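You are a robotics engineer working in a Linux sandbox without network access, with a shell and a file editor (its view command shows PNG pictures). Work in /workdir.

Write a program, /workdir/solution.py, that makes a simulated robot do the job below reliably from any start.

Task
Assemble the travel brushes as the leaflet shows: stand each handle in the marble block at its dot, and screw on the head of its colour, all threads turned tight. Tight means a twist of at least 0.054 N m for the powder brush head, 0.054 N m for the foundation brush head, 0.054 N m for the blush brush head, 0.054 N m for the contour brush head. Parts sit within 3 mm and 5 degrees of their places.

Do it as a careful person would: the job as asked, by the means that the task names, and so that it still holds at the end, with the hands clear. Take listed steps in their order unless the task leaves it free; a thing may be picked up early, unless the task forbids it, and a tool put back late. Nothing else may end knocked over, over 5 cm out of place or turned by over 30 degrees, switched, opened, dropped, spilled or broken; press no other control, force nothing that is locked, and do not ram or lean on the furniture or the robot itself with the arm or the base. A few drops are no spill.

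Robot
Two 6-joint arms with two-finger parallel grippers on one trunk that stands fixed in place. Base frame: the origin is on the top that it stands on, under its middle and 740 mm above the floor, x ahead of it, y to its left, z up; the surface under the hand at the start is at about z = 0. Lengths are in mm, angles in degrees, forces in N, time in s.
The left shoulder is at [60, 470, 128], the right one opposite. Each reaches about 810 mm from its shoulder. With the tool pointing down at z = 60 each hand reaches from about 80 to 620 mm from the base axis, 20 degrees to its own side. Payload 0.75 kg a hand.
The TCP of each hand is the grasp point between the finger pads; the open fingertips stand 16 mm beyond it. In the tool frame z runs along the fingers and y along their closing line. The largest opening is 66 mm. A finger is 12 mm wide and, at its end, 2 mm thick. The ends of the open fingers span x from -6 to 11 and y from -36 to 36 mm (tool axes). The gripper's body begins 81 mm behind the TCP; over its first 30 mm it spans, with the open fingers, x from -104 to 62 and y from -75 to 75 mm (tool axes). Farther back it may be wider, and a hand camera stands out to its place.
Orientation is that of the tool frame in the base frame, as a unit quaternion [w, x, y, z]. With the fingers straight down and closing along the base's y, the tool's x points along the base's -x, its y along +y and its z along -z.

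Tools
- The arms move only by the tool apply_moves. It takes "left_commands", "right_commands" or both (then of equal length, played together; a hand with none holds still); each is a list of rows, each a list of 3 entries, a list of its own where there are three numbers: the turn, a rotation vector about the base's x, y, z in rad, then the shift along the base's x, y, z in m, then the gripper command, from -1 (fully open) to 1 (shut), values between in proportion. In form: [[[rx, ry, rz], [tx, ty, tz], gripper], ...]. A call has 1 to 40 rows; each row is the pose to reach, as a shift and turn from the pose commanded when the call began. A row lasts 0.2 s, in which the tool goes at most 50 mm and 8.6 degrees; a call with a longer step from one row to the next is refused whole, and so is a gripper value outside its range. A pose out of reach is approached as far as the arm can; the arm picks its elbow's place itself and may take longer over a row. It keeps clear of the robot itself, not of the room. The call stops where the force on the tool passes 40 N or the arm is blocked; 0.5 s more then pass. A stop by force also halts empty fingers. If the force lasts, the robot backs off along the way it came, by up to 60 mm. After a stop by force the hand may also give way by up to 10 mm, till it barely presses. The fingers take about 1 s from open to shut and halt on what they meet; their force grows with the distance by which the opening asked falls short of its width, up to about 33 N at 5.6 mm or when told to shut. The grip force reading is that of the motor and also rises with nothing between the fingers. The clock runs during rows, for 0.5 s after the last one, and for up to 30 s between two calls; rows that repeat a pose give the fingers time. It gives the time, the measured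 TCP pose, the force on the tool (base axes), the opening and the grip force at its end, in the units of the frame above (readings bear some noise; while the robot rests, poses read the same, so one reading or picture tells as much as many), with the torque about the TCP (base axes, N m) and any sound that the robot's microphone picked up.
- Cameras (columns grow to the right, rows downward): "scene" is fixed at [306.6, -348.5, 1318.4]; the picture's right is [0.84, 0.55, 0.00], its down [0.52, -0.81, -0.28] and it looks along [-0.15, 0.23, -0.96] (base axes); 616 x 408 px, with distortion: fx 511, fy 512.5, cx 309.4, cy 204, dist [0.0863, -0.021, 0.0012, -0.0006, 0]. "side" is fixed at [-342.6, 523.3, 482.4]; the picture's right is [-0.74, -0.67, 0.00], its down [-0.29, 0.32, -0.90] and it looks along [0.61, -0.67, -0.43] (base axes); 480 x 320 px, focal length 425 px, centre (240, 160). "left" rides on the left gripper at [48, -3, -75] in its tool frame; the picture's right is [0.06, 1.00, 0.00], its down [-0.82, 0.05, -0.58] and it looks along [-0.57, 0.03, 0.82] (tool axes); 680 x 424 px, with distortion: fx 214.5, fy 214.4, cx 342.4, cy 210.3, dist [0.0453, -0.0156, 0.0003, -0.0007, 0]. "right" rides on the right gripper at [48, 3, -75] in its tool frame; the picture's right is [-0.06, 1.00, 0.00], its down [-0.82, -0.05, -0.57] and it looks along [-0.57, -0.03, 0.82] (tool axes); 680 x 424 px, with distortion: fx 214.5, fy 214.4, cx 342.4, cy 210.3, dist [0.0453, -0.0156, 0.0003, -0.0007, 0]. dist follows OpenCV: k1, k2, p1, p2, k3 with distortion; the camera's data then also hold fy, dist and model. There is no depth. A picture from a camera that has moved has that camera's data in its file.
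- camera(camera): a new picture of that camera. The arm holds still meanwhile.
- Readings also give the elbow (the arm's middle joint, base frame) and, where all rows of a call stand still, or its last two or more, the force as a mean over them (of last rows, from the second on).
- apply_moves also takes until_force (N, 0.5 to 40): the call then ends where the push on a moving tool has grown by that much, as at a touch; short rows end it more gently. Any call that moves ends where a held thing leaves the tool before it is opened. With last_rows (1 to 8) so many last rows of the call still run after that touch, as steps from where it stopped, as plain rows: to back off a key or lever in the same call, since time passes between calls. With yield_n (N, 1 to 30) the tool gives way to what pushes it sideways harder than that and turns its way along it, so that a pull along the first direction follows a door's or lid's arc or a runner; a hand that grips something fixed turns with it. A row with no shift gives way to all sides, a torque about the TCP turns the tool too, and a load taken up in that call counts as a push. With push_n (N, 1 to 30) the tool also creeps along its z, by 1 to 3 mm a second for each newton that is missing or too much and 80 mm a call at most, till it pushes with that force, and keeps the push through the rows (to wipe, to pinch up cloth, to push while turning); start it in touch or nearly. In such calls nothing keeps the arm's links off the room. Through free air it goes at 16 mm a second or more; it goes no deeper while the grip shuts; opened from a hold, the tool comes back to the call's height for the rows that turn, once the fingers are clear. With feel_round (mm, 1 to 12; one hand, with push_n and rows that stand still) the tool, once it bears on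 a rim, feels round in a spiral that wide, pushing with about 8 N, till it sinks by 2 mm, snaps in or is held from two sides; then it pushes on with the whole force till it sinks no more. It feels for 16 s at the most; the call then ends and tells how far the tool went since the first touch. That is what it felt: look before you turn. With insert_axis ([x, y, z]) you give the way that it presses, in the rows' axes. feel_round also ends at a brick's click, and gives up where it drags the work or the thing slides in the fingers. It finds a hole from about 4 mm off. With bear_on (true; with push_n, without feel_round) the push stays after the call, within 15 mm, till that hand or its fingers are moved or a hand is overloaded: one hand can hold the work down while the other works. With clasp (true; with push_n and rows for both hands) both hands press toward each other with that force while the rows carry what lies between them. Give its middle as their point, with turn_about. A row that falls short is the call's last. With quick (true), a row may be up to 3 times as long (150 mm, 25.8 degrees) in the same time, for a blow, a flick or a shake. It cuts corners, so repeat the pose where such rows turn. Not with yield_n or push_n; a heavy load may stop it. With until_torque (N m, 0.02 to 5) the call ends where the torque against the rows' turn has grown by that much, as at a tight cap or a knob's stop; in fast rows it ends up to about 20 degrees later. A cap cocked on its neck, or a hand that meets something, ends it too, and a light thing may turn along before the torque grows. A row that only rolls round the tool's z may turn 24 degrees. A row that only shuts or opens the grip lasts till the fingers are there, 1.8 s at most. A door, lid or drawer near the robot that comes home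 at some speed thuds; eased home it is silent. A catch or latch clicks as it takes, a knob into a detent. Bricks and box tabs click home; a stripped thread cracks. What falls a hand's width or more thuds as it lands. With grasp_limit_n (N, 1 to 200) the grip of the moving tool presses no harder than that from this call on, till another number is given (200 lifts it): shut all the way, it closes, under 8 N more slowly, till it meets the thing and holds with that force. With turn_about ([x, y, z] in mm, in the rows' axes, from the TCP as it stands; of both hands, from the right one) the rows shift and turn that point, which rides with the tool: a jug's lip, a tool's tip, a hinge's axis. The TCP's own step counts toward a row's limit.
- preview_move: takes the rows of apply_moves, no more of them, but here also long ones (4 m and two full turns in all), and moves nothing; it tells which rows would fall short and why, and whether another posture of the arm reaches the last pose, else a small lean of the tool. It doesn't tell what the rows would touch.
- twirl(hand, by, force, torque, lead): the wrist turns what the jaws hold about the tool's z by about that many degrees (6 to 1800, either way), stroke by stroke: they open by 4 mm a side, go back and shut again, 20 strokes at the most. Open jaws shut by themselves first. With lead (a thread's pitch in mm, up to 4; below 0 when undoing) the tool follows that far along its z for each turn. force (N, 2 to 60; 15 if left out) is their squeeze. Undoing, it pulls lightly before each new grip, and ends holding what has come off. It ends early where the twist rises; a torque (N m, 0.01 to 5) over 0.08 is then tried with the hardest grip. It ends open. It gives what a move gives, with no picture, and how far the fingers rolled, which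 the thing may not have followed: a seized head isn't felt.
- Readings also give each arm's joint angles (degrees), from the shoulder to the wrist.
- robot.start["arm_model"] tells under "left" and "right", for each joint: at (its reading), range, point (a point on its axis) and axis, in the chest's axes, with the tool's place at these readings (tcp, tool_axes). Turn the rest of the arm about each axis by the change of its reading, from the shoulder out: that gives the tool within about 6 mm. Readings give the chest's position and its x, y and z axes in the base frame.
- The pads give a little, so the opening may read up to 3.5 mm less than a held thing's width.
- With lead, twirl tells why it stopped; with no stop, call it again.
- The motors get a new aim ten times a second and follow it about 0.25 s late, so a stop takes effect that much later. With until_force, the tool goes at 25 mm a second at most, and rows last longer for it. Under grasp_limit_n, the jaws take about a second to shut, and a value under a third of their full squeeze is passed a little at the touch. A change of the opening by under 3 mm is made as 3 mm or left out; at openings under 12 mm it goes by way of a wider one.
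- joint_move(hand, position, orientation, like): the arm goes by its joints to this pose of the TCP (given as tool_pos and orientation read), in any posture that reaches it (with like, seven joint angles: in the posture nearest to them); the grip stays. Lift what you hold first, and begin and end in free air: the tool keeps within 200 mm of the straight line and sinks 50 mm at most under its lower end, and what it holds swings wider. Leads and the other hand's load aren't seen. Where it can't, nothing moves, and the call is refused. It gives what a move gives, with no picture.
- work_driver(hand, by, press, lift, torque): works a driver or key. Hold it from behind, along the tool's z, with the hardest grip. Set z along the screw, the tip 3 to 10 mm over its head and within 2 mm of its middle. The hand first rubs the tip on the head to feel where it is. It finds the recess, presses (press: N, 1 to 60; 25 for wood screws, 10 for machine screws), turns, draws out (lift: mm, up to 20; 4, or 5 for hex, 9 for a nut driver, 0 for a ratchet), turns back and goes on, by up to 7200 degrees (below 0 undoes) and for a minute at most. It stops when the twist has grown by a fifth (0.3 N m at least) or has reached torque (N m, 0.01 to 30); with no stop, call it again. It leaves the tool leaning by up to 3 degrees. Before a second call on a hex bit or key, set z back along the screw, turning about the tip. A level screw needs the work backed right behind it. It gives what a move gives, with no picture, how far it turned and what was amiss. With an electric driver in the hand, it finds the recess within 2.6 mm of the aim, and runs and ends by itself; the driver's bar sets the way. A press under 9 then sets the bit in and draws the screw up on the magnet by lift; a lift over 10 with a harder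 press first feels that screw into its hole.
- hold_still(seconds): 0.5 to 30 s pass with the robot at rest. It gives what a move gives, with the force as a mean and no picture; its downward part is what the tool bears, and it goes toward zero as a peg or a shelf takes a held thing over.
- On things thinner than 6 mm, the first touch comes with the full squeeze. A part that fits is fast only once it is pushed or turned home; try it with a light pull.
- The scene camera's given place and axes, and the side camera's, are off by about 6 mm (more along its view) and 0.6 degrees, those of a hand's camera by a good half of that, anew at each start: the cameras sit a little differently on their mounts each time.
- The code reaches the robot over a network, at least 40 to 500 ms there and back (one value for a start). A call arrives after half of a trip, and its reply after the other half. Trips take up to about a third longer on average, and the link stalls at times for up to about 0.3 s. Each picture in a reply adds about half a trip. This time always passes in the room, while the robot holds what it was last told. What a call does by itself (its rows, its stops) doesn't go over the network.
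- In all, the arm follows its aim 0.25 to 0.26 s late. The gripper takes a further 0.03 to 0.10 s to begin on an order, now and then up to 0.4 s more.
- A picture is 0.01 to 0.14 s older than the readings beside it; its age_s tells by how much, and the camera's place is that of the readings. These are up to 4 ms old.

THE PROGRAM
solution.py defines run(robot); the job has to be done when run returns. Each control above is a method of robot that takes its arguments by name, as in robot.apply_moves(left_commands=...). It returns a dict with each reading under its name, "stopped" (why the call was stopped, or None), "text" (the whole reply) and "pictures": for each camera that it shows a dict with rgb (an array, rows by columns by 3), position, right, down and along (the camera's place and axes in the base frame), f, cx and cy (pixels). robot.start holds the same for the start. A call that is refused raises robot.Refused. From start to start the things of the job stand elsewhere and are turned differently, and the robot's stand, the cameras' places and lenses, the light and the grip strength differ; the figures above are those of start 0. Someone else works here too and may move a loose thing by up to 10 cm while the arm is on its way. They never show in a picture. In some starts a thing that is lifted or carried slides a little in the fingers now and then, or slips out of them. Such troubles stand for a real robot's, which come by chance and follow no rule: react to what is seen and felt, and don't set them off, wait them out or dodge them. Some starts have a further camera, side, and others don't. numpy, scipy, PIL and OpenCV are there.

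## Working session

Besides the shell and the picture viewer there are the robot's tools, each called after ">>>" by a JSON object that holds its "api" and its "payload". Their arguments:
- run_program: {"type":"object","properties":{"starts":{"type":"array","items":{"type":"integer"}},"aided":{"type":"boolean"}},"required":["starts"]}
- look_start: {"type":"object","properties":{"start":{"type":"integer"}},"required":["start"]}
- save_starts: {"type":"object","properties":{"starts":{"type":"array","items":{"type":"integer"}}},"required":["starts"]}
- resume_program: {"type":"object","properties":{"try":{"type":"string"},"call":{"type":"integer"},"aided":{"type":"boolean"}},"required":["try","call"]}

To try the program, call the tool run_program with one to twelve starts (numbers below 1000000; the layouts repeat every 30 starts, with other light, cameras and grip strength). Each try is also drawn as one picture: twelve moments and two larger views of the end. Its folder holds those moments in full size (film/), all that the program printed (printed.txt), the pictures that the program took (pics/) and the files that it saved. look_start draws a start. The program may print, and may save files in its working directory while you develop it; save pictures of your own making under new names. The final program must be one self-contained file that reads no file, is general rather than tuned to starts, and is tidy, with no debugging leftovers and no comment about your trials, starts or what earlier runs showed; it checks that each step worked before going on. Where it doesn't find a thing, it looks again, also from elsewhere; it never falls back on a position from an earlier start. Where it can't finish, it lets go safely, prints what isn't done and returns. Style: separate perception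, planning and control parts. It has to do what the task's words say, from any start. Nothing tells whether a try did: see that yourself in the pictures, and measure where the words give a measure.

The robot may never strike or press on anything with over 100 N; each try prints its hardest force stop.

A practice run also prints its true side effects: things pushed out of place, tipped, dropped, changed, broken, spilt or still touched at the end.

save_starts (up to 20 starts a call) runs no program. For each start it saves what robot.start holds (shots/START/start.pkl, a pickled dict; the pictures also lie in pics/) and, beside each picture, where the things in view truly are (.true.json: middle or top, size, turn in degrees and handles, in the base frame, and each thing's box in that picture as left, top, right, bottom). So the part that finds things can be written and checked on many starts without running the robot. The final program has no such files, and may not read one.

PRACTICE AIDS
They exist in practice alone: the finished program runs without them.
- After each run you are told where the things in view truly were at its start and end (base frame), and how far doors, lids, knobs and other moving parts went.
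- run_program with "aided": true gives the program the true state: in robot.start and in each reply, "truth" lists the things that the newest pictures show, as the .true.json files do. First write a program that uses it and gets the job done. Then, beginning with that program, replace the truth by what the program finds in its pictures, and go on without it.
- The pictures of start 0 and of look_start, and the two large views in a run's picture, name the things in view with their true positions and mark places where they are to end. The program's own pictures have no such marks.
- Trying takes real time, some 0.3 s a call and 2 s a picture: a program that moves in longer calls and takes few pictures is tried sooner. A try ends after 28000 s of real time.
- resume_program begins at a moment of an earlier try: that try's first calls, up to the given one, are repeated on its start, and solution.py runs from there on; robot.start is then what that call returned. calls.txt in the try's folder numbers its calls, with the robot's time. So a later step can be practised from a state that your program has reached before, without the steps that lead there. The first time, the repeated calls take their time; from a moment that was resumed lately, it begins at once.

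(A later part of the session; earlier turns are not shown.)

View /workdir/view/m.png

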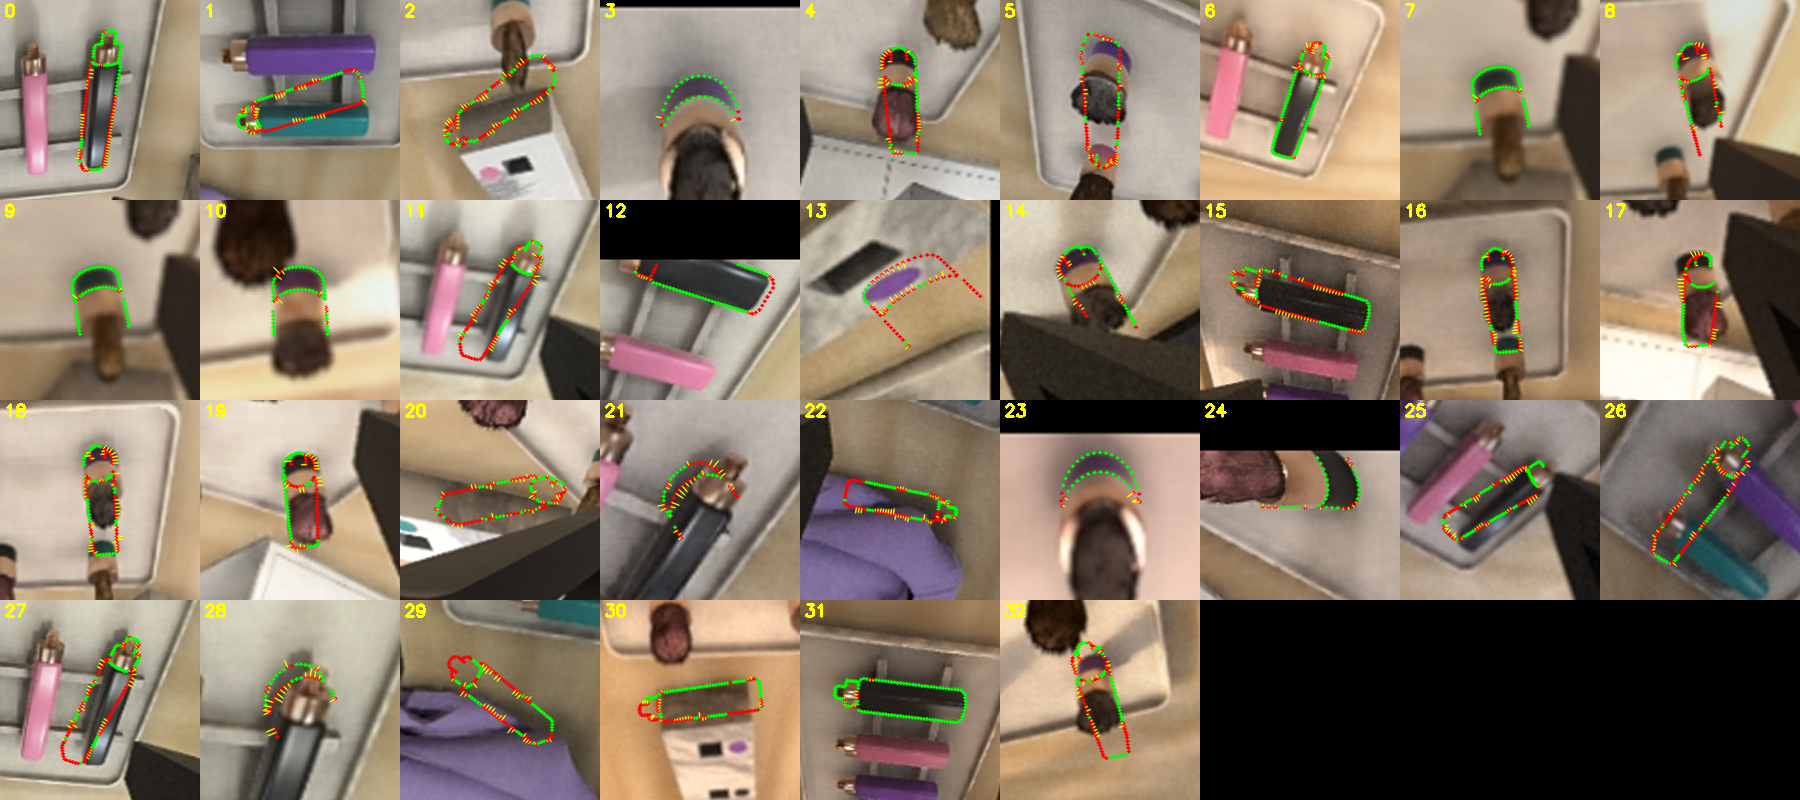

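```bash
cd /workdir && wc -l src/*.py dev/*.py && cat src/a_geometry.py src/a_zdev.py src/c_parts.py
```

```text
  103 src/a_geometry.py
   12 src/a_zdev.py
  117 src/c_parts.py
  193 src/d_views.py
   99 src/e_block.py
  159 src/f_parts.py
   31 src/g_table.py
   96 src/h_calibration.py
   65 src/i_kinematics.py
  195 src/j_planning.py
  163 src/m_arm.py
   63 src/n_job.py
   16 dev/an1.py
   35 dev/arm1.py
   92 dev/blk0.py
   14 dev/blk1.py
   22 dev/blk2.py
   19 dev/build.py
   29 dev/exp1.py
   53 dev/exp2.py
    9 dev/exp3.py
   22 dev/fake.py
   24 dev/fing.py
   50 dev/fing2.py
   10 dev/geo.py
   29 dev/kin.py
   27 dev/lib0.py
   14 dev/mont.py
   20 dev/t_block.py
   22 dev/t_search.py
   20 dev/tools.py
   11 dev/vm.py
   13 dev/walls.py
 1847 total
"""Assemble the travel brushes: stand each handle in its socket, then screw its head on.

Lengths are in mm. Angles are in radians unless a name says degrees. Poses are 4 x 4 matrices.
"""
from functools import cached_property

import cv2
import numpy as np
from scipy.optimize import least_squares
from scipy.spatial.distance import cdist
from scipy.spatial.transform import Rotation


class Trouble(Exception):
    """A step did not work out."""


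class Stopped(Trouble):
    """The robot ended a move early."""


# ======================================================================================
# Geometry
# ======================================================================================

X, Y, Z = np.eye(3)
DOWN = np.diag([-1.0, 1.0, -1.0])
rad = np.radians


def unit(v):
    v = np.asarray(v, float)
    return v / np.maximum(np.linalg.norm(v, axis=-1, keepdims=True), 1e-9)


def wrap(angle, period=2 * np.pi):
    return (angle + period / 2) % period - period / 2


def rot(vector):
    return cv2.Rodrigues(np.array(vector, float))[0]


def rotvec(matrix):
    return Rotation.from_matrix(matrix[:3, :3]).as_rotvec()


def nearest_rotation(matrix):
    u, _, vt = np.linalg.svd(matrix)
    return u @ vt


def pose(rotation=None, position=(0, 0, 0)):
    T = np.eye(4)
    if rotation is not None:
        T[:3, :3] = rotation
    T[:3, 3] = position
    return T


def flat_pose(x, y, z, yaw):
    return pose(rot(Z * yaw), (x, y, z))


def inverse(T):
    return pose(T[:3, :3].T, -T[:3, :3].T @ T[:3, 3])


def apply(T, points):
    return np.asarray(points, float) @ T[:3, :3].T + T[:3, 3]


def shifted(T, shift):
    return pose(T[:3, :3], T[:3, 3] + shift)


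def twist(six):
    """The pose with this shift (first three) and rotation vector (last three)."""
    return pose(rot(six[3:]), six[:3])


def untwist(T):
    return np.r_[T[:3, 3], rotvec(T)]


def heading(vector):
    return np.arctan2(vector[1], vector[0])


def turn_onto(a, b):
    """The least rotation that takes direction a to direction b."""
    axis = np.cross(a, b)
    return rot(unit(axis) * np.arctan2(np.linalg.norm(axis), np.dot(a, b)))


def downward(yaw, pitch=0.0):
    """A tool that points down, then leans its fingers toward the side that has no camera."""
    return rot(Z * yaw) @ rot(-Y * pitch) @ DOWN


def ring(radius, count, z=0.0):
    a = np.arange(count) * 2 * np.pi / count
    return np.c_[radius * np.cos(a), radius * np.sin(a), np.full(count, z)]
import pickle, atexit  #DEV
_DEV = {"t": 0.0, "n": 0, "views": []}  #DEV
np.set_printoptions(precision=2, suppress=True, linewidth=220)  #DEV
def clock(reply):  #DEV
    _DEV["t"] = max(_DEV["t"], reply["time"])  #DEV
def note(*args, level=1):  #DEV
    with open("log.txt", "a") as f: print(f"{_DEV['t']:.0f}" + " " * level, *[round(float(a), 2) if isinstance(a, (float, np.floating)) else a for a in args], file=f)  #DEV
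def keep(arm, view):  #DEV
    _DEV["n"] += 1; view.number = _DEV["n"]  #DEV
    rgb = np.round(255 * view.light ** (1 / 2.2)).astype(np.uint8)  #DEV
    pickle.dump(dict(png=cv2.imencode(".png", rgb)[1], hand=arm.hand, camera=view.camera, tool=view.tool, opening=arm.opening, joints=view.joints, t=_DEV["t"], focal=view.focal, centre=view.centre, lens=view.lens, white=view.white), open(f"v{view.number:03d}.pkl", "wb"))  #DEV
    note("view", view.number, arm.hand, view.tool[:3, 3], arm.opening, level=2)  #DEV
# ======================================================================================
# The things of the job, and the hand
# ======================================================================================

COLOURS = ("pink", "teal", "black", "purple")           # in the order of the block's dots
LEAFLET_ORDER = ("teal", "pink", "purple", "black")
ABSORBS = {"pink": Y, "teal": X, "black": np.ones(3) / 3, "purple": Y}
GREY = np.ones(3) / 3

# The block's frame lies in the middle of its top face, x along the sockets.
BLOCK_HALF = (118.0, 30.0)
BLOCK_TOP = 36.0
SOCKET_HALF = 8.75
SOCKETS = {colour: X * (k - 1.5) * 62.0 for k, colour in enumerate(COLOURS)}
SOCKET_DEPTH = 26.0
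DOT_OFFSET = -19.0 * Y
DOT_RADIUS = 6.5

# The leaflet's frame lies in the middle of its lower edge, x toward its back.
LEAFLET_HALF = 210.0
LEAFLET_RISE = np.array([153.0, 0.0, 265.0])

# A part's frame lies in the middle of its foot, z along its axis.
HANDLE_HALF = 8.0
HANDLE_BODY = 70.0
COLLAR_TOP = 78.0
HANDLE_LENGTH = 85.0
HEAD_RADIUS = 10.5
BAND_TOP = 12.0
FERRULE_TOP = 27.0
HEAD_LENGTH = {"pink": 57.0, "teal": 52.0, "black": 50.0, "purple": 45.0}

# A finger's outline in the tool frame, with y counted from its pad.
FINGER_OUTLINE = np.array([[14.9, 17.1, -18.0], [8.6, 0.1, 16.7], [-1.5, -0.2, 15.8], [-19.3, 4.8, -32.0]])
FINGER_HULLS = (
    np.array([[8.6, 0, 16.7], [-1.5, 0, 15.8], [20, 31, -46], [17, 5, -42], [-30, 7, -60], [-30, 31, -60]]),
    np.array([[17, 5, -41], [23, 9, -43], [23, 70, -43], [28, 9, -56], [-30, 7, -60], [-30, 70, -60],
              [-20, 7, -85], [-20, 70, -85]]))
FULL_OPENING = 66.0
FINGERTIP = 16.0


def box_corners(low, high):
    return np.array([[x, y, z] for x in (low[0], high[0]) for y in (low[1], high[1]) for z in (low[2], high[2])],
                    float)


def finger_points(points, opening, side):
    return (points + Y * opening / 2) * [1, side, 1]


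def rounded_square(half, radius, z):
    corners = ring(radius, 16, z) @ rot(Z * np.pi / 16)
    return corners + np.sign(corners) * [half - radius, half - radius, 0]


def cylinder(radius, bottom, top):
    return np.vstack([ring(radius, 32, bottom), ring(radius, 32, top)])


BODY = np.vstack([rounded_square(6.0, 1.0, 0.0), rounded_square(8.0, 2.5, 2.5),
                  rounded_square(8.0, 2.5, 68.0), rounded_square(6.8, 1.5, HANDLE_BODY)])
COLLAR = cylinder(7.8, HANDLE_BODY, COLLAR_TOP)
STUD = np.vstack([cylinder(3.75, COLLAR_TOP, HANDLE_LENGTH - 1), ring(2.8, 32, HANDLE_LENGTH)])
BAND = cylinder(HEAD_RADIUS, 0.0, BAND_TOP)
FERRULE = cylinder(HEAD_RADIUS + 0.2, BAND_TOP, FERRULE_TOP)
BRISTLES = {colour: np.vstack([ring(9.5, 16, FERRULE_TOP), ring(13.0, 16, length - 12), ring(8.0, 16, length)])
            for colour, length in HEAD_LENGTH.items()}


class Part:
    """A handle or a head, and what is known of it."""

    def __init__(self, colour):
        self.colour = colour
        self.pose = None
        self.in_place = False

    def __str__(self):
        return f"the {self.colour} {type(self).__name__.lower()}"

    @property
    def standing(self):
        return self.pose[2, 2] > 0.7

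    @property
    def middle(self):
        return apply(self.pose, Z * self.length / 2)


class Handle(Part):
    radius = HANDLE_HALF
    length = HANDLE_LENGTH
    paint, metal = (0.0, HANDLE_BODY), (HANDLE_BODY, COLLAR_TOP)
    lying_heights, standing_heights = (19.0, 10.0), (2.0, BLOCK_TOP - SOCKET_DEPTH)
    top_grip, side_grip = 63.0, 24.0
    square = True

    @property
    def bodies(self):
        return [BODY, COLLAR, STUD]


class Head(Part):
    radius = HEAD_RADIUS
    paint, metal = (0.0, BAND_TOP), (BAND_TOP, FERRULE_TOP)
    lying_heights, standing_heights = (13.0,), (3.0,)
    top_grip, side_grip = 24.0, 7.0
    square = False

    @property
    def length(self):
        return HEAD_LENGTH[self.colour]

    @property
    def bodies(self):
        return [BAND, FERRULE, BRISTLES[self.colour]]
```

```bash
cd /workdir && cat src/d_views.py src/e_block.py
```

```text
# ======================================================================================
# Perception: pictures, and fitting a shape's edges to them
# ======================================================================================

LINEAR_LIGHT = ((np.arange(256) / 255.0) ** 2.2).astype(np.float32)


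def given_camera_pose(picture):
    axes = np.array([picture["right"], picture["down"], picture["along"]], float).T
    return pose(nearest_rotation(axes), picture["position"])


def sample(image, pixels):
    flat = np.asarray(pixels, np.float32).reshape(-1, 2)
    grid = np.pad(flat, ((0, 512 - len(flat) % 512), (0, 0))).reshape(-1, 512, 2)
    values = cv2.remap(image, grid, None, cv2.INTER_LINEAR, borderMode=cv2.BORDER_REPLICATE)
    return values.reshape((-1,) + image.shape[2:])[:len(flat)].reshape(pixels.shape[:-1] + image.shape[2:])


def ramp(value, zero, one):
    return np.clip((value - zero) / (one - zero), 0, 1)


class View:
    """One picture with its lens, its camera's pose, and a mask of what is hidden in it."""

    def __init__(self, picture):
        self.light = LINEAR_LIGHT[np.asarray(picture["rgb"], np.uint8)]
        self.focal = np.array([picture["f"], picture.get("fy", picture["f"])], float)
        self.centre = np.array([picture["cx"], picture["cy"]], float)
        self.lens = np.array(picture.get("dist", np.zeros(5)), float)
        self.camera = given_camera_pose(picture)
        self.hidden = np.zeros(self.light.shape[:2], np.uint8)
        self.white = np.ones(3)
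        self.joints = None
        self.tool = None

    @cached_property
    def likeness(self):
        """Maps from 0 to 1 of how much each pixel looks like each paint, like copper, and like bristles."""
        level = np.log(cv2.GaussianBlur(self.light, (0, 0), 0.6) / np.float32(self.white) + 0.004) / 2.2
        red, blue = level[..., 0] - level[..., 1], level[..., 2] - level[..., 1]
        bright = level.max(-1)
        shade = bright - cv2.blur(cv2.dilate(cv2.medianBlur(bright, 5), np.ones((61, 61))), (41, 41))
        return {"pink": ramp(red, 0.15, 0.3) * ramp(blue, -0.08, 0.04) * ramp(blue - red, -0.05, -0.2),
                "purple": ramp(red, 0.05, 0.2) * ramp(blue, 0.15, 0.3) * ramp(blue - red, -0.1, 0.02),
                "teal": ramp(red, -0.08, -0.22) * ramp(blue - red, 0.0, 0.12),
                "black": ramp(shade, -0.6, -0.95) * ramp(np.hypot(red, blue), 0.35, 0.2),
                "copper": ramp(red, 0.1, 0.22) * ramp(blue, -0.03, -0.12) * ramp(shade, -1.3, -0.9),
                "dark": ramp(shade, -0.35, -0.7)}

    def project(self, points):
        local = apply(inverse(self.camera), points)
        depth = np.maximum(local[..., 2], 1.0)
        x, y = local[..., 0] / depth, local[..., 1] / depth
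        r2 = np.minimum(x * x + y * y, 4.0)
        k1, k2, p1, p2, k3 = self.lens
        gain = 1 + r2 * (k1 + r2 * (k2 + r2 * k3))
        u = x * gain + 2 * p1 * x * y + p2 * (r2 + 2 * x * x)
        v = y * gain + 2 * p2 * x * y + p1 * (r2 + 2 * y * y)
        return np.clip(np.stack([u, v], -1) * self.focal + self.centre, -5000, 5000)

    def on_level(self, pixels, z):
        """Where the rays through these pixels meet the level z."""
        matrix = np.array([[self.focal[0], 0, self.centre[0]], [0, self.focal[1], self.centre[1]], [0, 0, 1]])
        flat = cv2.undistortPoints(np.asarray(pixels, float).reshape(-1, 1, 2), matrix, self.lens)[:, 0]
        rays = np.c_[flat, np.ones(len(flat))] @ self.camera[:3, :3].T
        return self.camera[:3, 3] + rays * ((z - self.camera[2, 3]) / np.minimum(rays[:, 2], -1e-3))[:, None]

    def outline_mask(self, hulls, margin=3):
        """The pixels that these convex bodies cover."""
        mask = np.zeros_like(self.hidden)
        for points in hulls:
            points = points[apply(inverse(self.camera), points)[:, 2] > 3]
            if len(points) >= 3:
                cv2.fillConvexPoly(mask, cv2.convexHull(np.round(self.project(points)).astype(np.int32)), 1)
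        return cv2.dilate(mask, np.ones((2 * margin + 1, 2 * margin + 1), np.uint8))

    def shows(self, pixels, hidden=None):
        hidden = self.hidden if hidden is None else hidden | self.hidden
        height, width = hidden.shape
        u, v = np.moveaxis(np.round(pixels).astype(int), -1, 0)
        inside = (u > 2) & (u < width - 3) & (v > 2) & (v < height - 3)
        return inside & (hidden[np.clip(v, 0, height - 1), np.clip(u, 0, width - 1)] == 0)

    def plan_view(self, xs, ys, z):
        """The picture laid out on a level grid, and where it is valid."""
        points = np.stack([*np.meshgrid(xs, ys), np.full((len(ys), len(xs)), float(z))], -1)
        pixels = self.project(points)
        valid = self.shows(pixels) & (apply(inverse(self.camera), points)[..., 2] > 10)
        return sample(cv2.GaussianBlur(self.light, (0, 0), 0.6), pixels), valid


class Edges:
    """Points on a shape's edges. Along `outward` the light in `channel` rises; with no channel, it changes."""

    def __init__(self):
        self.points, self.along, self.outward, self.channel = (np.zeros((0, 3)) for _ in range(4))

    def add(self, points, along, outward, channel):
        points = np.atleast_2d(points)
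        for name, value in (("points", points), ("along", along), ("outward", outward), ("channel", channel)):
            setattr(self, name, np.vstack([getattr(self, name), np.broadcast_to(value, points.shape)]))

    def line(self, a, b, count, outward, channel, inset=0.12):
        t = np.linspace(inset, 1 - inset, count)[:, None]
        self.add(a * (1 - t) + b * t, unit(b - a), outward, channel)


def locate_edges(view, T, edges, reach, hidden=None):
    """Search across each expected edge. Gives the pixels, the normals, and which are in sight and found."""
    pixels = view.project(apply(T, edges.points))
    along = unit(view.project(apply(T, edges.points + 0.2 * edges.along)) - pixels)
    normals = np.c_[-along[:, 1], along[:, 0]]
    outward = view.project(apply(T, edges.points + 0.2 * edges.outward)) - pixels
    normals *= np.where((outward * normals).sum(1) < 0, -1, 1)[:, None]
    steps = np.arange(-reach - 2.5, reach + 2.6, 0.5)
    across = pixels[:, None] + normals[:, None] * steps[None, :, None]
    profile = sum(sample(view.light, across + along[:, None] * k) for k in (-1, 0, 1)) / 3
    profile = cv2.GaussianBlur(profile, (0, 1), 1.2, sigmaY=1e-3)
    gradient = np.gradient(profile, axis=1) * 2
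    signed = edges.channel.any(1)[:, None]
    slope = np.where(signed, np.einsum("nsc,nc->ns", gradient, edges.channel), np.abs(gradient).mean(-1))
    contrast = slope / (np.einsum("nsc,nc->ns", profile, np.where(signed, np.abs(edges.channel), GREY)) + 0.02)
    peak = np.zeros(slope.shape, bool)
    peak[:, 4:-4] = (slope[:, 4:-4] >= slope[:, 3:-5]) & (slope[:, 4:-4] >= slope[:, 5:-3])
    merit = np.where(peak, np.minimum(contrast, 0.5) * np.exp(-0.5 * (steps / reach) ** 2), -1)
    rows, best = np.arange(len(pixels)), np.clip(merit.argmax(1), 1, len(steps) - 2)
    a, b, c = (slope[rows, best + k] for k in (-1, 0, 1))
    offset = steps[best] + 0.5 * np.clip(0.5 * (a - c) / np.minimum(a - 2 * b + c, -1e-9), -1, 1)
    found_at = pixels + normals * offset[:, None]
    in_sight = view.shows(pixels, hidden) & (apply(inverse(view.camera) @ T, edges.points)[:, 2] > 10)
    found = in_sight & peak[rows, best] & (contrast[rows, best] > 0.035) & view.shows(found_at, hidden)
    return found_at, normals, in_sight, found


class Fit:
    """A shape's fitted pose. The covariance is that of a twist in the shape's own frame."""

    def __init__(self, T, covariance, in_sight, matched):
        self.pose, self.covariance = T, covariance
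        self.in_sight, self.matched = in_sight, matched
        self.share = matched / max(in_sight, 1)


def spread(shift, degrees):
    """A covariance from standard deviations in mm and degrees."""
    return np.diag(np.r_[np.broadcast_to(shift, 3), rad(np.broadcast_to(degrees, 3))] ** 2)


def fit_edges(view, edges_for, T, covariance, reaches, hidden=None, prior=None):
    """Move a shape from pose T until its edges lie on those of the picture.

    `edges_for` gives the shape's edges for an eye in the shape's frame. The covariance tells how far
    the shape may be from the prior pose, which is T unless given.
    """
    prior = T if prior is None else prior
    information = np.linalg.inv(covariance)
    nudges = [twist(step) for step in np.diag([0.1, 0.1, 0.1, 0.001, 0.001, 0.001])]
    for reach in reaches:
        edges = edges_for(apply(inverse(T), view.camera[:3, 3]))
        target, normals, in_sight, found = locate_edges(view, T, edges, reach, hidden)

        def misses(candidate):
            return ((view.project(apply(candidate, edges.points)) - target) * normals).sum(1)

        for scale in (reach / 2, reach / 4, max(reach / 6, 0.3)):
            miss = misses(T)
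            J = np.array([misses(T @ nudge) - miss for nudge in nudges]).T / [0.1, 0.1, 0.1, 0.001, 0.001, 0.001]
            weights = found / (1 + (miss / scale) ** 2) / max(scale, 0.6) ** 2
            normal_matrix = J.T @ (J * weights[:, None]) + information
            pull = J.T @ (weights * miss) + information @ untwist(inverse(prior) @ T)
            T = T @ twist(-np.linalg.solve(normal_matrix, pull))
    matched = found & (np.abs(misses(T)) < 0.7)
    return Fit(T, np.linalg.inv(normal_matrix), int(in_sight.sum()), int(matched.sum()))


def finger_hulls(tool, opening):
    return [apply(tool, finger_points(hull, opening, side)) for hull in FINGER_HULLS for side in (-1, 1)]


def fit_fingers(view, tool, opening):
    """The tool's pose as its camera sees it, from the outline of the fingers."""
    edges = Edges()
    for side in (-1, 1):
        a, b, c, d = finger_points(FINGER_OUTLINE, opening, side)
        edges.line(a, b, 16, X, GREY, 0.07)
        edges.line(b, c, 6, -side * Y, GREY, 0.25)
        edges.line(c, d, 16, -side * Y, GREY, 0.07)
    doubt = spread(3.0, 0.4)
    fits = [fit_edges(view, lambda eye: edges, tool, doubt, reaches)
            for reaches in ((24, 12, 6, 3, 2), (10, 5, 3, 2))]
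    return max(fits, key=lambda fit: fit.matched)
# ======================================================================================
# Perception: the marble block
# ======================================================================================


def block_edges(filled=()):
    edges = Edges()
    for colour, socket in SOCKETS.items():
        for n in (X, Y, -X, -Y) if colour not in filled else ():
            side = np.cross(Z, n)
            edges.line(socket + (n - side) * SOCKET_HALF, socket + (n + side) * SOCKET_HALF, 5, n, GREY, 0.15)
        rim = ring(1.0, 14)
        edges.add(socket + DOT_OFFSET + rim * DOT_RADIUS, np.cross(Z, rim), rim, ABSORBS[colour])
    length, width = BLOCK_HALF
    for s in (1, -1):
        edges.line(np.array([-length, s * width, 0]), np.array([length, s * width, 0]), 24, -s * Y, Z, 0.03)
        edges.line(np.array([s * length, -width, 0]), np.array([s * length, width, 0]), 8, -s * X, Z, 0.08)
    return edges


def fit_block(view, guess, covariance, reaches, filled=(), hidden=None):
    edges = block_edges(filled)
    fit = fit_edges(view, lambda eye: edges, guess, covariance, reaches, hidden)
    return fit if fit.matched >= 45 and fit.share > 0.55 else None


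def darkening(plan, width):
    """For each colour channel, how much darker spots up to this many cells wide are than their ground."""
    level = np.log(plan + 0.01) / 2.2
    kernel = cv2.getStructuringElement(cv2.MORPH_ELLIPSE, (width, width))
    return cv2.morphologyEx(cv2.GaussianBlur(level, (0, 0), 0.7), cv2.MORPH_CLOSE, kernel) - level


def colour_evidence(dark):
    """Maps from 0 to 1 of how much a darkening looks like each colour."""
    r, g, b = np.moveaxis(dark, -1, 0)
    raw = {"pink": np.minimum(g - r, 2 * (g - b)) / 0.3, "teal": (r - np.maximum(g, b)) / 0.3,
           "black": dark.min(-1) / 0.8, "purple": np.minimum(g - b, 2 * (g - r)) / 0.3}
    return {colour: np.tanh(np.maximum(value, 0)) for colour, value in raw.items()}


def search_block(view, filled=(), cell=2.0):
    """Find the block anywhere on the table by its pattern of dots and sockets."""
    xs, ys = np.arange(20, 480, cell), np.arange(-340, 380, cell)
    plan, valid = view.plan_view(xs, ys, BLOCK_TOP)
    dark = cv2.GaussianBlur(darkening(plan, 13), (0, 0), 1.5)
    dots = colour_evidence(dark)
    holes = np.tanh(cv2.GaussianBlur(dark.min(-1), (0, 0), 1.5) / 0.5)
    places = np.array([SOCKETS[c] + DOT_OFFSET for c in COLOURS] + [SOCKETS[c] for c in COLOURS])
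    pad = 64
    maps = [np.pad(m * valid, pad) for m in [dots[c] for c in COLOURS] + [holes] * 4]
    blurred = [cv2.GaussianBlur(cv2.dilate(m, np.ones((3, 3))), (0, 0), 1) for m in maps]
    candidates = []
    for yaw in rad(np.arange(0, 360, 3)):
        for scale in (0.92, 0.96, 1.0, 1.04, 1.08):
            cells = np.round(places @ rot(Z * yaw).T * scale / cell).astype(int)[:, :2] + pad
            score = sum(m[j:j + len(ys), i:i + len(xs)] for m, (i, j) in zip(blurred, cells))
            row, column = np.unravel_index(score.argmax(), score.shape)
            candidates.append((score[row, column], yaw, cells + (column, row), (xs[column], ys[row])))
    candidates.sort(key=lambda candidate: -candidate[0])
    tried = []
    for _, yaw, cells, middle in candidates:
        if len(tried) == 4:
            break
        if any(abs(wrap(yaw - other)) < rad(10) for other in tried):
            continue
        tried.append(yaw)
        guess = flat_pose(*middle, BLOCK_TOP, yaw)
        spots = [(place, peak_near(m, i, j)) for place, m, (i, j) in zip(places, maps, cells)]
        spots = [(place, np.r_[(xs[0], ys[0]) + (spot - pad) * cell, BLOCK_TOP]) for place, spot in spots
                 if spot is not None]
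        if len(spots) < 3:
            continue
        model, seen = (np.array(column) for column in zip(*spots))
        result = least_squares(
            lambda x: np.r_[(view.project(apply(guess @ twist(x), model)) - view.project(seen)).ravel(),
                            x * [0.05, 0.05, 0.1, 25, 25, 1]], np.zeros(6), loss="soft_l1")
        fit = fit_block(view, guess @ twist(result.x), spread(20.0, 8.0), (8, 5, 3, 2, 2), filled)
        if fit and fit.matched >= 70:
            return fit
    return None


def peak_near(evidence, column, row, radius=3):
    window = evidence[row - radius:row + radius + 1, column - radius:column + radius + 1]
    if window.size == 0 or window.max() < 0.3:
        return None
    weights = np.maximum(window - 0.7 * window.max(), 0)
    steps = np.arange(-radius, radius + 1)
    return np.array([column + weights.sum(0) @ steps / weights.sum(), row + weights.sum(1) @ steps / weights.sum()])


def marble_colour(view, block):
    """The tint of the block's top, which is taken for white."""
    spots = np.array([[x + dx, y, 0] for x in (-62, 0, 62) for dx in range(-15, 16, 3) for y in range(-26, 27, 3)])
    pixels = view.project(apply(block, spots))
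    light = sample(view.light, pixels)[view.shows(pixels)] + 1e-3
    light = light[light.max(1) < 0.9]
    return np.median(light / light[:, 1:2], axis=0) if len(light) else np.ones(3)
```

```bash
cd /workdir && cat src/f_parts.py src/g_table.py src/h_calibration.py
```

```text
# ======================================================================================
# Perception: handles and heads
# ======================================================================================

ANY_CHANGE = np.zeros(3)
PAINT_EDGE = {"pink": np.array([-0.55, 1, 0]), "teal": np.array([1, -0.55, 0]), "black": GREY,
              "purple": np.array([0, 1, -0.55])}


class Outline:
    """The outline of a convex body from an eye, as evenly spaced points."""

    def __init__(self, body, eye, spacing):
        self.eye = eye
        self.frame = turn_onto(unit(body.mean(0) - eye), Z)
        self.distance = np.linalg.norm(body.mean(0) - eye)
        corners = body[cv2.convexHull(self.flatten(body), returnPoints=False).ravel()]
        self.polygon = self.flatten(corners)
        sides = np.roll(corners, -1, 0) - corners
        lengths = np.linalg.norm(np.roll(self.polygon, -1, 0) - self.polygon, axis=1)
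        starts = np.cumsum(lengths) - lengths
        marks = np.arange(spacing / 2, lengths.sum(), spacing)
        side = np.searchsorted(starts, marks) - 1
        self.points = corners[side] + sides[side] * ((marks - starts[side]) / lengths[side])[:, None]
        self.along = unit(sides[side])
        self.outward = unit(np.cross(self.along, self.points - eye))

    def flatten(self, points):
        local = (points - self.eye) @ self.frame.T
        return (self.distance * local[:, :2] / np.maximum(local[:, 2:], 1.0)).astype(np.float32)

    def depth_inside(self, points):
        """How many mm within the outline these points appear."""
        flat, sides = self.flatten(points), unit(np.roll(self.polygon, -1, 0) - self.polygon)
        offsets = flat[:, None] - self.polygon
        return (sides[:, 0] * offsets[..., 1] - sides[:, 1] * offsets[..., 0]).min(1)

    def add_to(self, edges, chosen, channel, sign=1):
        edges.add(self.points[chosen], self.along[chosen], sign * self.outward[chosen], channel)


def stack_edges(edges, lower, upper, joint, lower_channel, upper_channel, rest=()):
    """The outline of one body on another, and the border between them at the height `joint`."""
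    def clear(outline, others):
        return np.all([other.depth_inside(outline.points) < -0.3 for other in others] or [True], axis=0)

    lower.add_to(edges, clear(lower, [upper, *rest]), lower_channel)
    upper.add_to(edges, clear(upper, [lower, *rest]), upper_channel)
    front, back, sign = (upper, lower, -1) if upper.eye[2] > joint else (lower, upper, 1)
    border = (back.depth_inside(front.points) > 0.3) & (np.abs(front.points[:, 2] - joint) < 0.5)
    front.add_to(edges, border & clear(front, rest), ANY_CHANGE, sign)


def handle_edges(colour, eye):
    body, collar, stud = Outline(BODY, eye, 2.0), Outline(COLLAR, eye, 1.5), Outline(STUD, eye, 1.5)
    edges = Edges()
    stack_edges(edges, body, collar, HANDLE_BODY, PAINT_EDGE[colour], ANY_CHANGE, [stud])
    stud.add_to(edges, stud.points[:, 2] > COLLAR_TOP + 0.5, ANY_CHANGE)
    return edges


def head_edges(colour, eye):
    band, ferrule = Outline(BAND, eye, 1.5), Outline(FERRULE, eye, 1.5)
    edges = Edges()
    stack_edges(edges, band, ferrule, BAND_TOP, PAINT_EDGE[colour], ANY_CHANGE, [Outline(BRISTLES[colour], eye, 9.0)])
    return edges


def part_edges(part):
    return lambda eye: (handle_edges if isinstance(part, Handle) else head_edges)(part.colour, eye)


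def resemblance(view, part, feet, axes, hidden=None):
    """For each of many poses, from 0 to 1, how much the colours there are those of the part."""
    toward = view.camera[:3, 3] - (feet + axes * part.paint[1] / 2)
    toward = unit(toward - axes * (toward * axes).sum(1)[:, None])
    across = np.cross(axes, toward)
    r = part.radius

    def mean(kind, spots, unseen):
        s, u, w = np.array(spots, float).T[:, None, :, None]
        pixels = view.project(feet[:, None] + s * axes[:, None] + u * toward[:, None] + w * across[:, None])
        return np.where(view.shows(pixels, hidden), sample(view.likeness[kind], pixels), unseen).mean(1)

    def surface(span, count, inset):
        return [(s, r * 0.95, w) for s in np.linspace(span[0] + inset, span[1] - inset, count)
                for w in (-r / 2.5, 0, r / 2.5)]

    count = 8 if isinstance(part, Handle) else 2
    flanks = [(s, r / 2, w) for s in np.linspace(3, part.paint[1] - 3, count) for w in (-r - 7, r + 7)]
    beyond = [(-9, r, w) for w in (-4, 0, 4)]
    paint = mean(part.colour, surface(part.paint, count, 3.5), 0.3)
    metal = np.minimum(1.5 * mean("copper", surface(part.metal, 2, 3.0), 0.2), 1)
    alone = (1 - mean(part.colour, flanks, 0.2)) * (1 - mean(part.colour, beyond, 0.2))
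    if isinstance(part, Handle):
        return paint * alone * (0.3 + 0.7 * metal) * (1 - mean(part.colour, surface((72, 84), 2, 2.0), 0.2))
    bristles = mean("dark", [(s, 4, w) for s in (34, 39) for w in (-3, 3)], 0.4)
    return paint * alone * (0.15 + 0.85 * metal) * (0.3 + 0.7 * bristles)


def part_pose(foot, axis):
    """Upright, or lying with x upward."""
    return pose(np.eye(3) if axis[2] > 0.7 else np.c_[Z, np.cross(axis, Z), axis], foot)


def resting_doubt(part, T, shift):
    """How far a part that rests on something may be from this pose."""
    if T[2, 2] > 0.7:
        return spread([shift, shift, 3.0], [0.5, 0.5, 25.0 if part.square else 0.01])
    return spread([4.0, shift, shift], [6.0, 1.5 if part.square else 5.0, 0.5 if part.square else 0.01])


class Sighting:
    """A part's pose fitted to a picture, and how well the picture agrees with it."""

    def __init__(self, view, part, guess, covariance, reaches, hidden=None):
        fit = fit_edges(view, part_edges(part), guess, covariance, reaches, hidden)
        self.pose, self.covariance = fit.pose, fit.covariance
        self.colours = resemblance(view, part, fit.pose[None, :3, 3], fit.pose[None, :3, 2], hidden)[0]
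        self.edges = fit.matched / max(fit.in_sight, 25)
        self.merit = self.colours * self.edges


def search_part(view, part, standing, allowed=lambda places: True, hidden=None):
    """Find a part anywhere in the picture, standing or lying."""
    likely = (view.likeness[part.colour] > 0.5) & (view.hidden == 0)
    inner = cv2.distanceTransform(likely.astype(np.uint8), cv2.DIST_L2, 3)
    ridge = (inner > 0) & (inner < 30) & (inner >= 0.85 * cv2.dilate(inner, np.ones((5, 5))))
    pixels = np.argwhere(ridge)[:, ::-1]
    if len(pixels) == 0:
        return None
    middle = part.paint[1] / 2
    feet, axes = [], []
    for height in part.standing_heights if standing else part.lying_heights:
        spots = view.on_level(pixels, height + (middle if standing else part.radius * 0.8))
        rays = spots - view.camera[:3, 3]
        spots = spots[(np.linalg.norm(rays, axis=1) < 420) & (unit(rays)[:, 2] < -0.45) & allowed(spots)]
        spots = spots[np.unique(np.round(spots / (1.5 if standing else 3.0)), axis=0, return_index=True)[1]]
        spots = spots[::len(spots) // 1200 + 1]
        toward = unit((view.camera[:3, 3] - spots) * [1, 1, 0])
        for axis in [Z] if standing else ring(1.0, 72):
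            offset = toward * part.radius if standing else Z * part.radius * 0.8
            feet.append(spots - offset - axis * middle)
            axes.append(np.tile(axis, (len(spots), 1)))
    feet, axes = np.vstack(feet), np.vstack(axes)
    if len(feet) == 0:
        return None
    scores = resemblance(view, part, feet, axes, hidden)
    sightings = []
    for _ in range(4):
        best = scores.argmax()
        if scores[best] < 0.25:
            break
        guess = part_pose(feet[best], axes[best])
        for turn in rad([0, 30, -30]) if standing and part.square else [0.0]:
            sightings.append(Sighting(view, part, guess @ pose(rot(Z * turn)), resting_doubt(part, guess, 4.0),
                                      (5, 3, 2, 2), hidden))
        scores[np.linalg.norm(feet - feet[best], axis=1) < 12] = 0
    return max(sightings, key=lambda sighting: sighting.merit, default=None)
# ======================================================================================
# Perception: the leaflet, and free room on the table
# ======================================================================================


def find_leaflet(views):
    """The leaflet's pose, from the step between the wood and its white lower border."""
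    foot = np.linspace(-0.95, 0.95, 14)[:, None] * LEAFLET_HALF * Y
    sides = np.array([s * LEAFLET_HALF * Y + share * LEAFLET_RISE for s in (-1, 1) for share in (0.1, 0.25, 0.4)])
    inward = np.vstack([np.tile(unit(LEAFLET_RISE), (len(foot), 1)), -np.sign(sides) * Y])
    border = np.vstack([foot, sides])
    paleness = [np.log(view.light[..., 2] + 0.02) - 0.6 * np.log(view.light[..., 0] + 0.02) for view in views]

    def score(feet, yaw, width):
        total, count = 0.0, 4.0
        for view, pale in zip(views, paleness):
            inside, outside = (view.project(feet + (border + s * width * inward) @ rot(Z * yaw).T) for s in (1, -1))
            seen = view.shows(inside) & view.shows(outside)
            total = total + (np.clip(sample(pale, inside) - sample(pale, outside), -0.5, 0.5) * seen).sum(1)
            count = count + seen.sum(1)
        return total / count

    best = np.array([430.0, -30.0, 0.0])
    for spans, count, width in (((150, 260, rad(30)), 21, 16.0), ((20, 40, rad(4)), 11, 8.0)):
        xs, ys, yaws = (middle + np.linspace(-span, span, count) for middle, span in zip(best, spans))
        feet = np.stack([*np.meshgrid(xs, ys), np.zeros((count, count))], -1).reshape(-1, 1, 3)
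        scores = np.array([score(feet, yaw, width) for yaw in yaws])
        turn, place = np.unravel_index(scores.argmax(), scores.shape)
        best = np.r_[feet[place, 0, :2], yaws[turn]]
    note("leaflet", best, scores.max())  #DEV
    return flat_pose(*best[:2], 0.0, best[2]) if scores.max() > 0.12 else None
# ======================================================================================
# Perception: where the hands truly are
# ======================================================================================


def adjoint(T):
    """Takes a twist in the frame T to the frame that T is given in."""
    R, p = T[:3, :3], T[:3, 3]
    return np.block([[R, np.cross(p, R.T).T], [np.zeros((3, 3)), R]])


def whitener(covariance):
    return np.linalg.inv(np.linalg.cholesky(covariance))


class ArmModel:
    """Corrects an arm's readings by joint offsets, sag under its weight, and the camera's seat."""

    DOUBT = np.r_[rad([1.5, 1.2, 1.5, 3.5, 3.5, 5.0]), rad([0.06, 0.08, 0.4])]

    def __init__(self, kinematics):
        self.kinematics = kinematics
        self.values = np.zeros(15)
        self.seat = None
        self.seat_whitener = None

    def set_seat(self, finger_fit, camera):
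        self.seat = inverse(finger_fit.pose) @ camera
        self.seat_whitener = whitener(finger_fit.covariance + spread(0.3, 0.1))

    def correction(self, q, values=None, load=None):
        values = self.values if values is None else values
        load = self.kinematics.leverage(q) if load is None else load
        return values[:6] + load * [0, values[6], values[7], 0, values[8], 0]

    def tool(self, q, values=None, load=None):
        return self.kinematics.forward(q + self.correction(q, values, load))

    def mount(self, values=None):
        return twist((self.values if values is None else values)[9:]) @ self.seat

    def solve(self, goal, seed):
        """The joint readings at which the tool is truly at the goal, or None."""
        true = self.kinematics.solve(goal, seed + self.correction(seed))
        return None if true is None else true - self.correction(true - self.values[:6])

    def prior_misfit(self, values):
        return np.r_[values[:9] / self.DOUBT, self.seat_whitener @ values[9:]]


class Calibration:
    """Fits both arm models to sightings of the block, which lies flat on the table."""

    def __init__(self, models):
        self.models = models
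        self.sightings = []
        self.places = []

    def new_place(self, block):
        self.places.append(np.r_[block[:2, 3], heading(block[:3, 0])])

    def add(self, hand, view, fit):
        in_camera = inverse(view.camera) @ fit.pose
        to_block = adjoint(inverse(in_camera))
        covariance = fit.covariance + spread(0.15, 0.12) + to_block @ spread(0.4, 0.15) @ to_block.T
        load = self.models[hand].kinematics.leverage(view.joints)
        self.sightings.append((hand, view.joints, load, in_camera, whitener(covariance), len(self.places) - 1))

    def block(self):
        x, y, yaw = self.places[-1]
        return flat_pose(x, y, BLOCK_TOP, yaw)

    def refit(self):
        hands = list(self.models)

        def split(x):
            return dict(zip(hands, x[:30].reshape(2, 15))), x[30:].reshape(-1, 3)

        def misfit(x):
            values, places = split(x)
            parts = [self.models[hand].prior_misfit(values[hand]) for hand in hands]
            for hand, q, load, in_camera, weight, place in self.sightings:
                model = self.models[hand]
                seen = model.tool(q, values[hand], load) @ model.mount(values[hand]) @ in_camera
                block = flat_pose(*places[place, :2], BLOCK_TOP, places[place, 2])
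                parts.append(weight @ untwist(inverse(seen) @ block))
            return np.concatenate(parts)

        start = np.concatenate([self.models[hand].values for hand in hands] + self.places)
        result = least_squares(misfit, start, x_scale="jac", loss="soft_l1", f_scale=2.0, max_nfev=25, ftol=1e-4)
        values, places = split(result.x)
        for hand in hands:
            self.models[hand].values = values[hand]
        self.places = list(places)
        note("calibration", [np.r_[np.degrees(values[h][:9]), values[h][9:12]] for h in hands], places,  #DEV
             np.sqrt((result.fun[30:].reshape(-1, 6) ** 2).mean(1)))  #DEV
```

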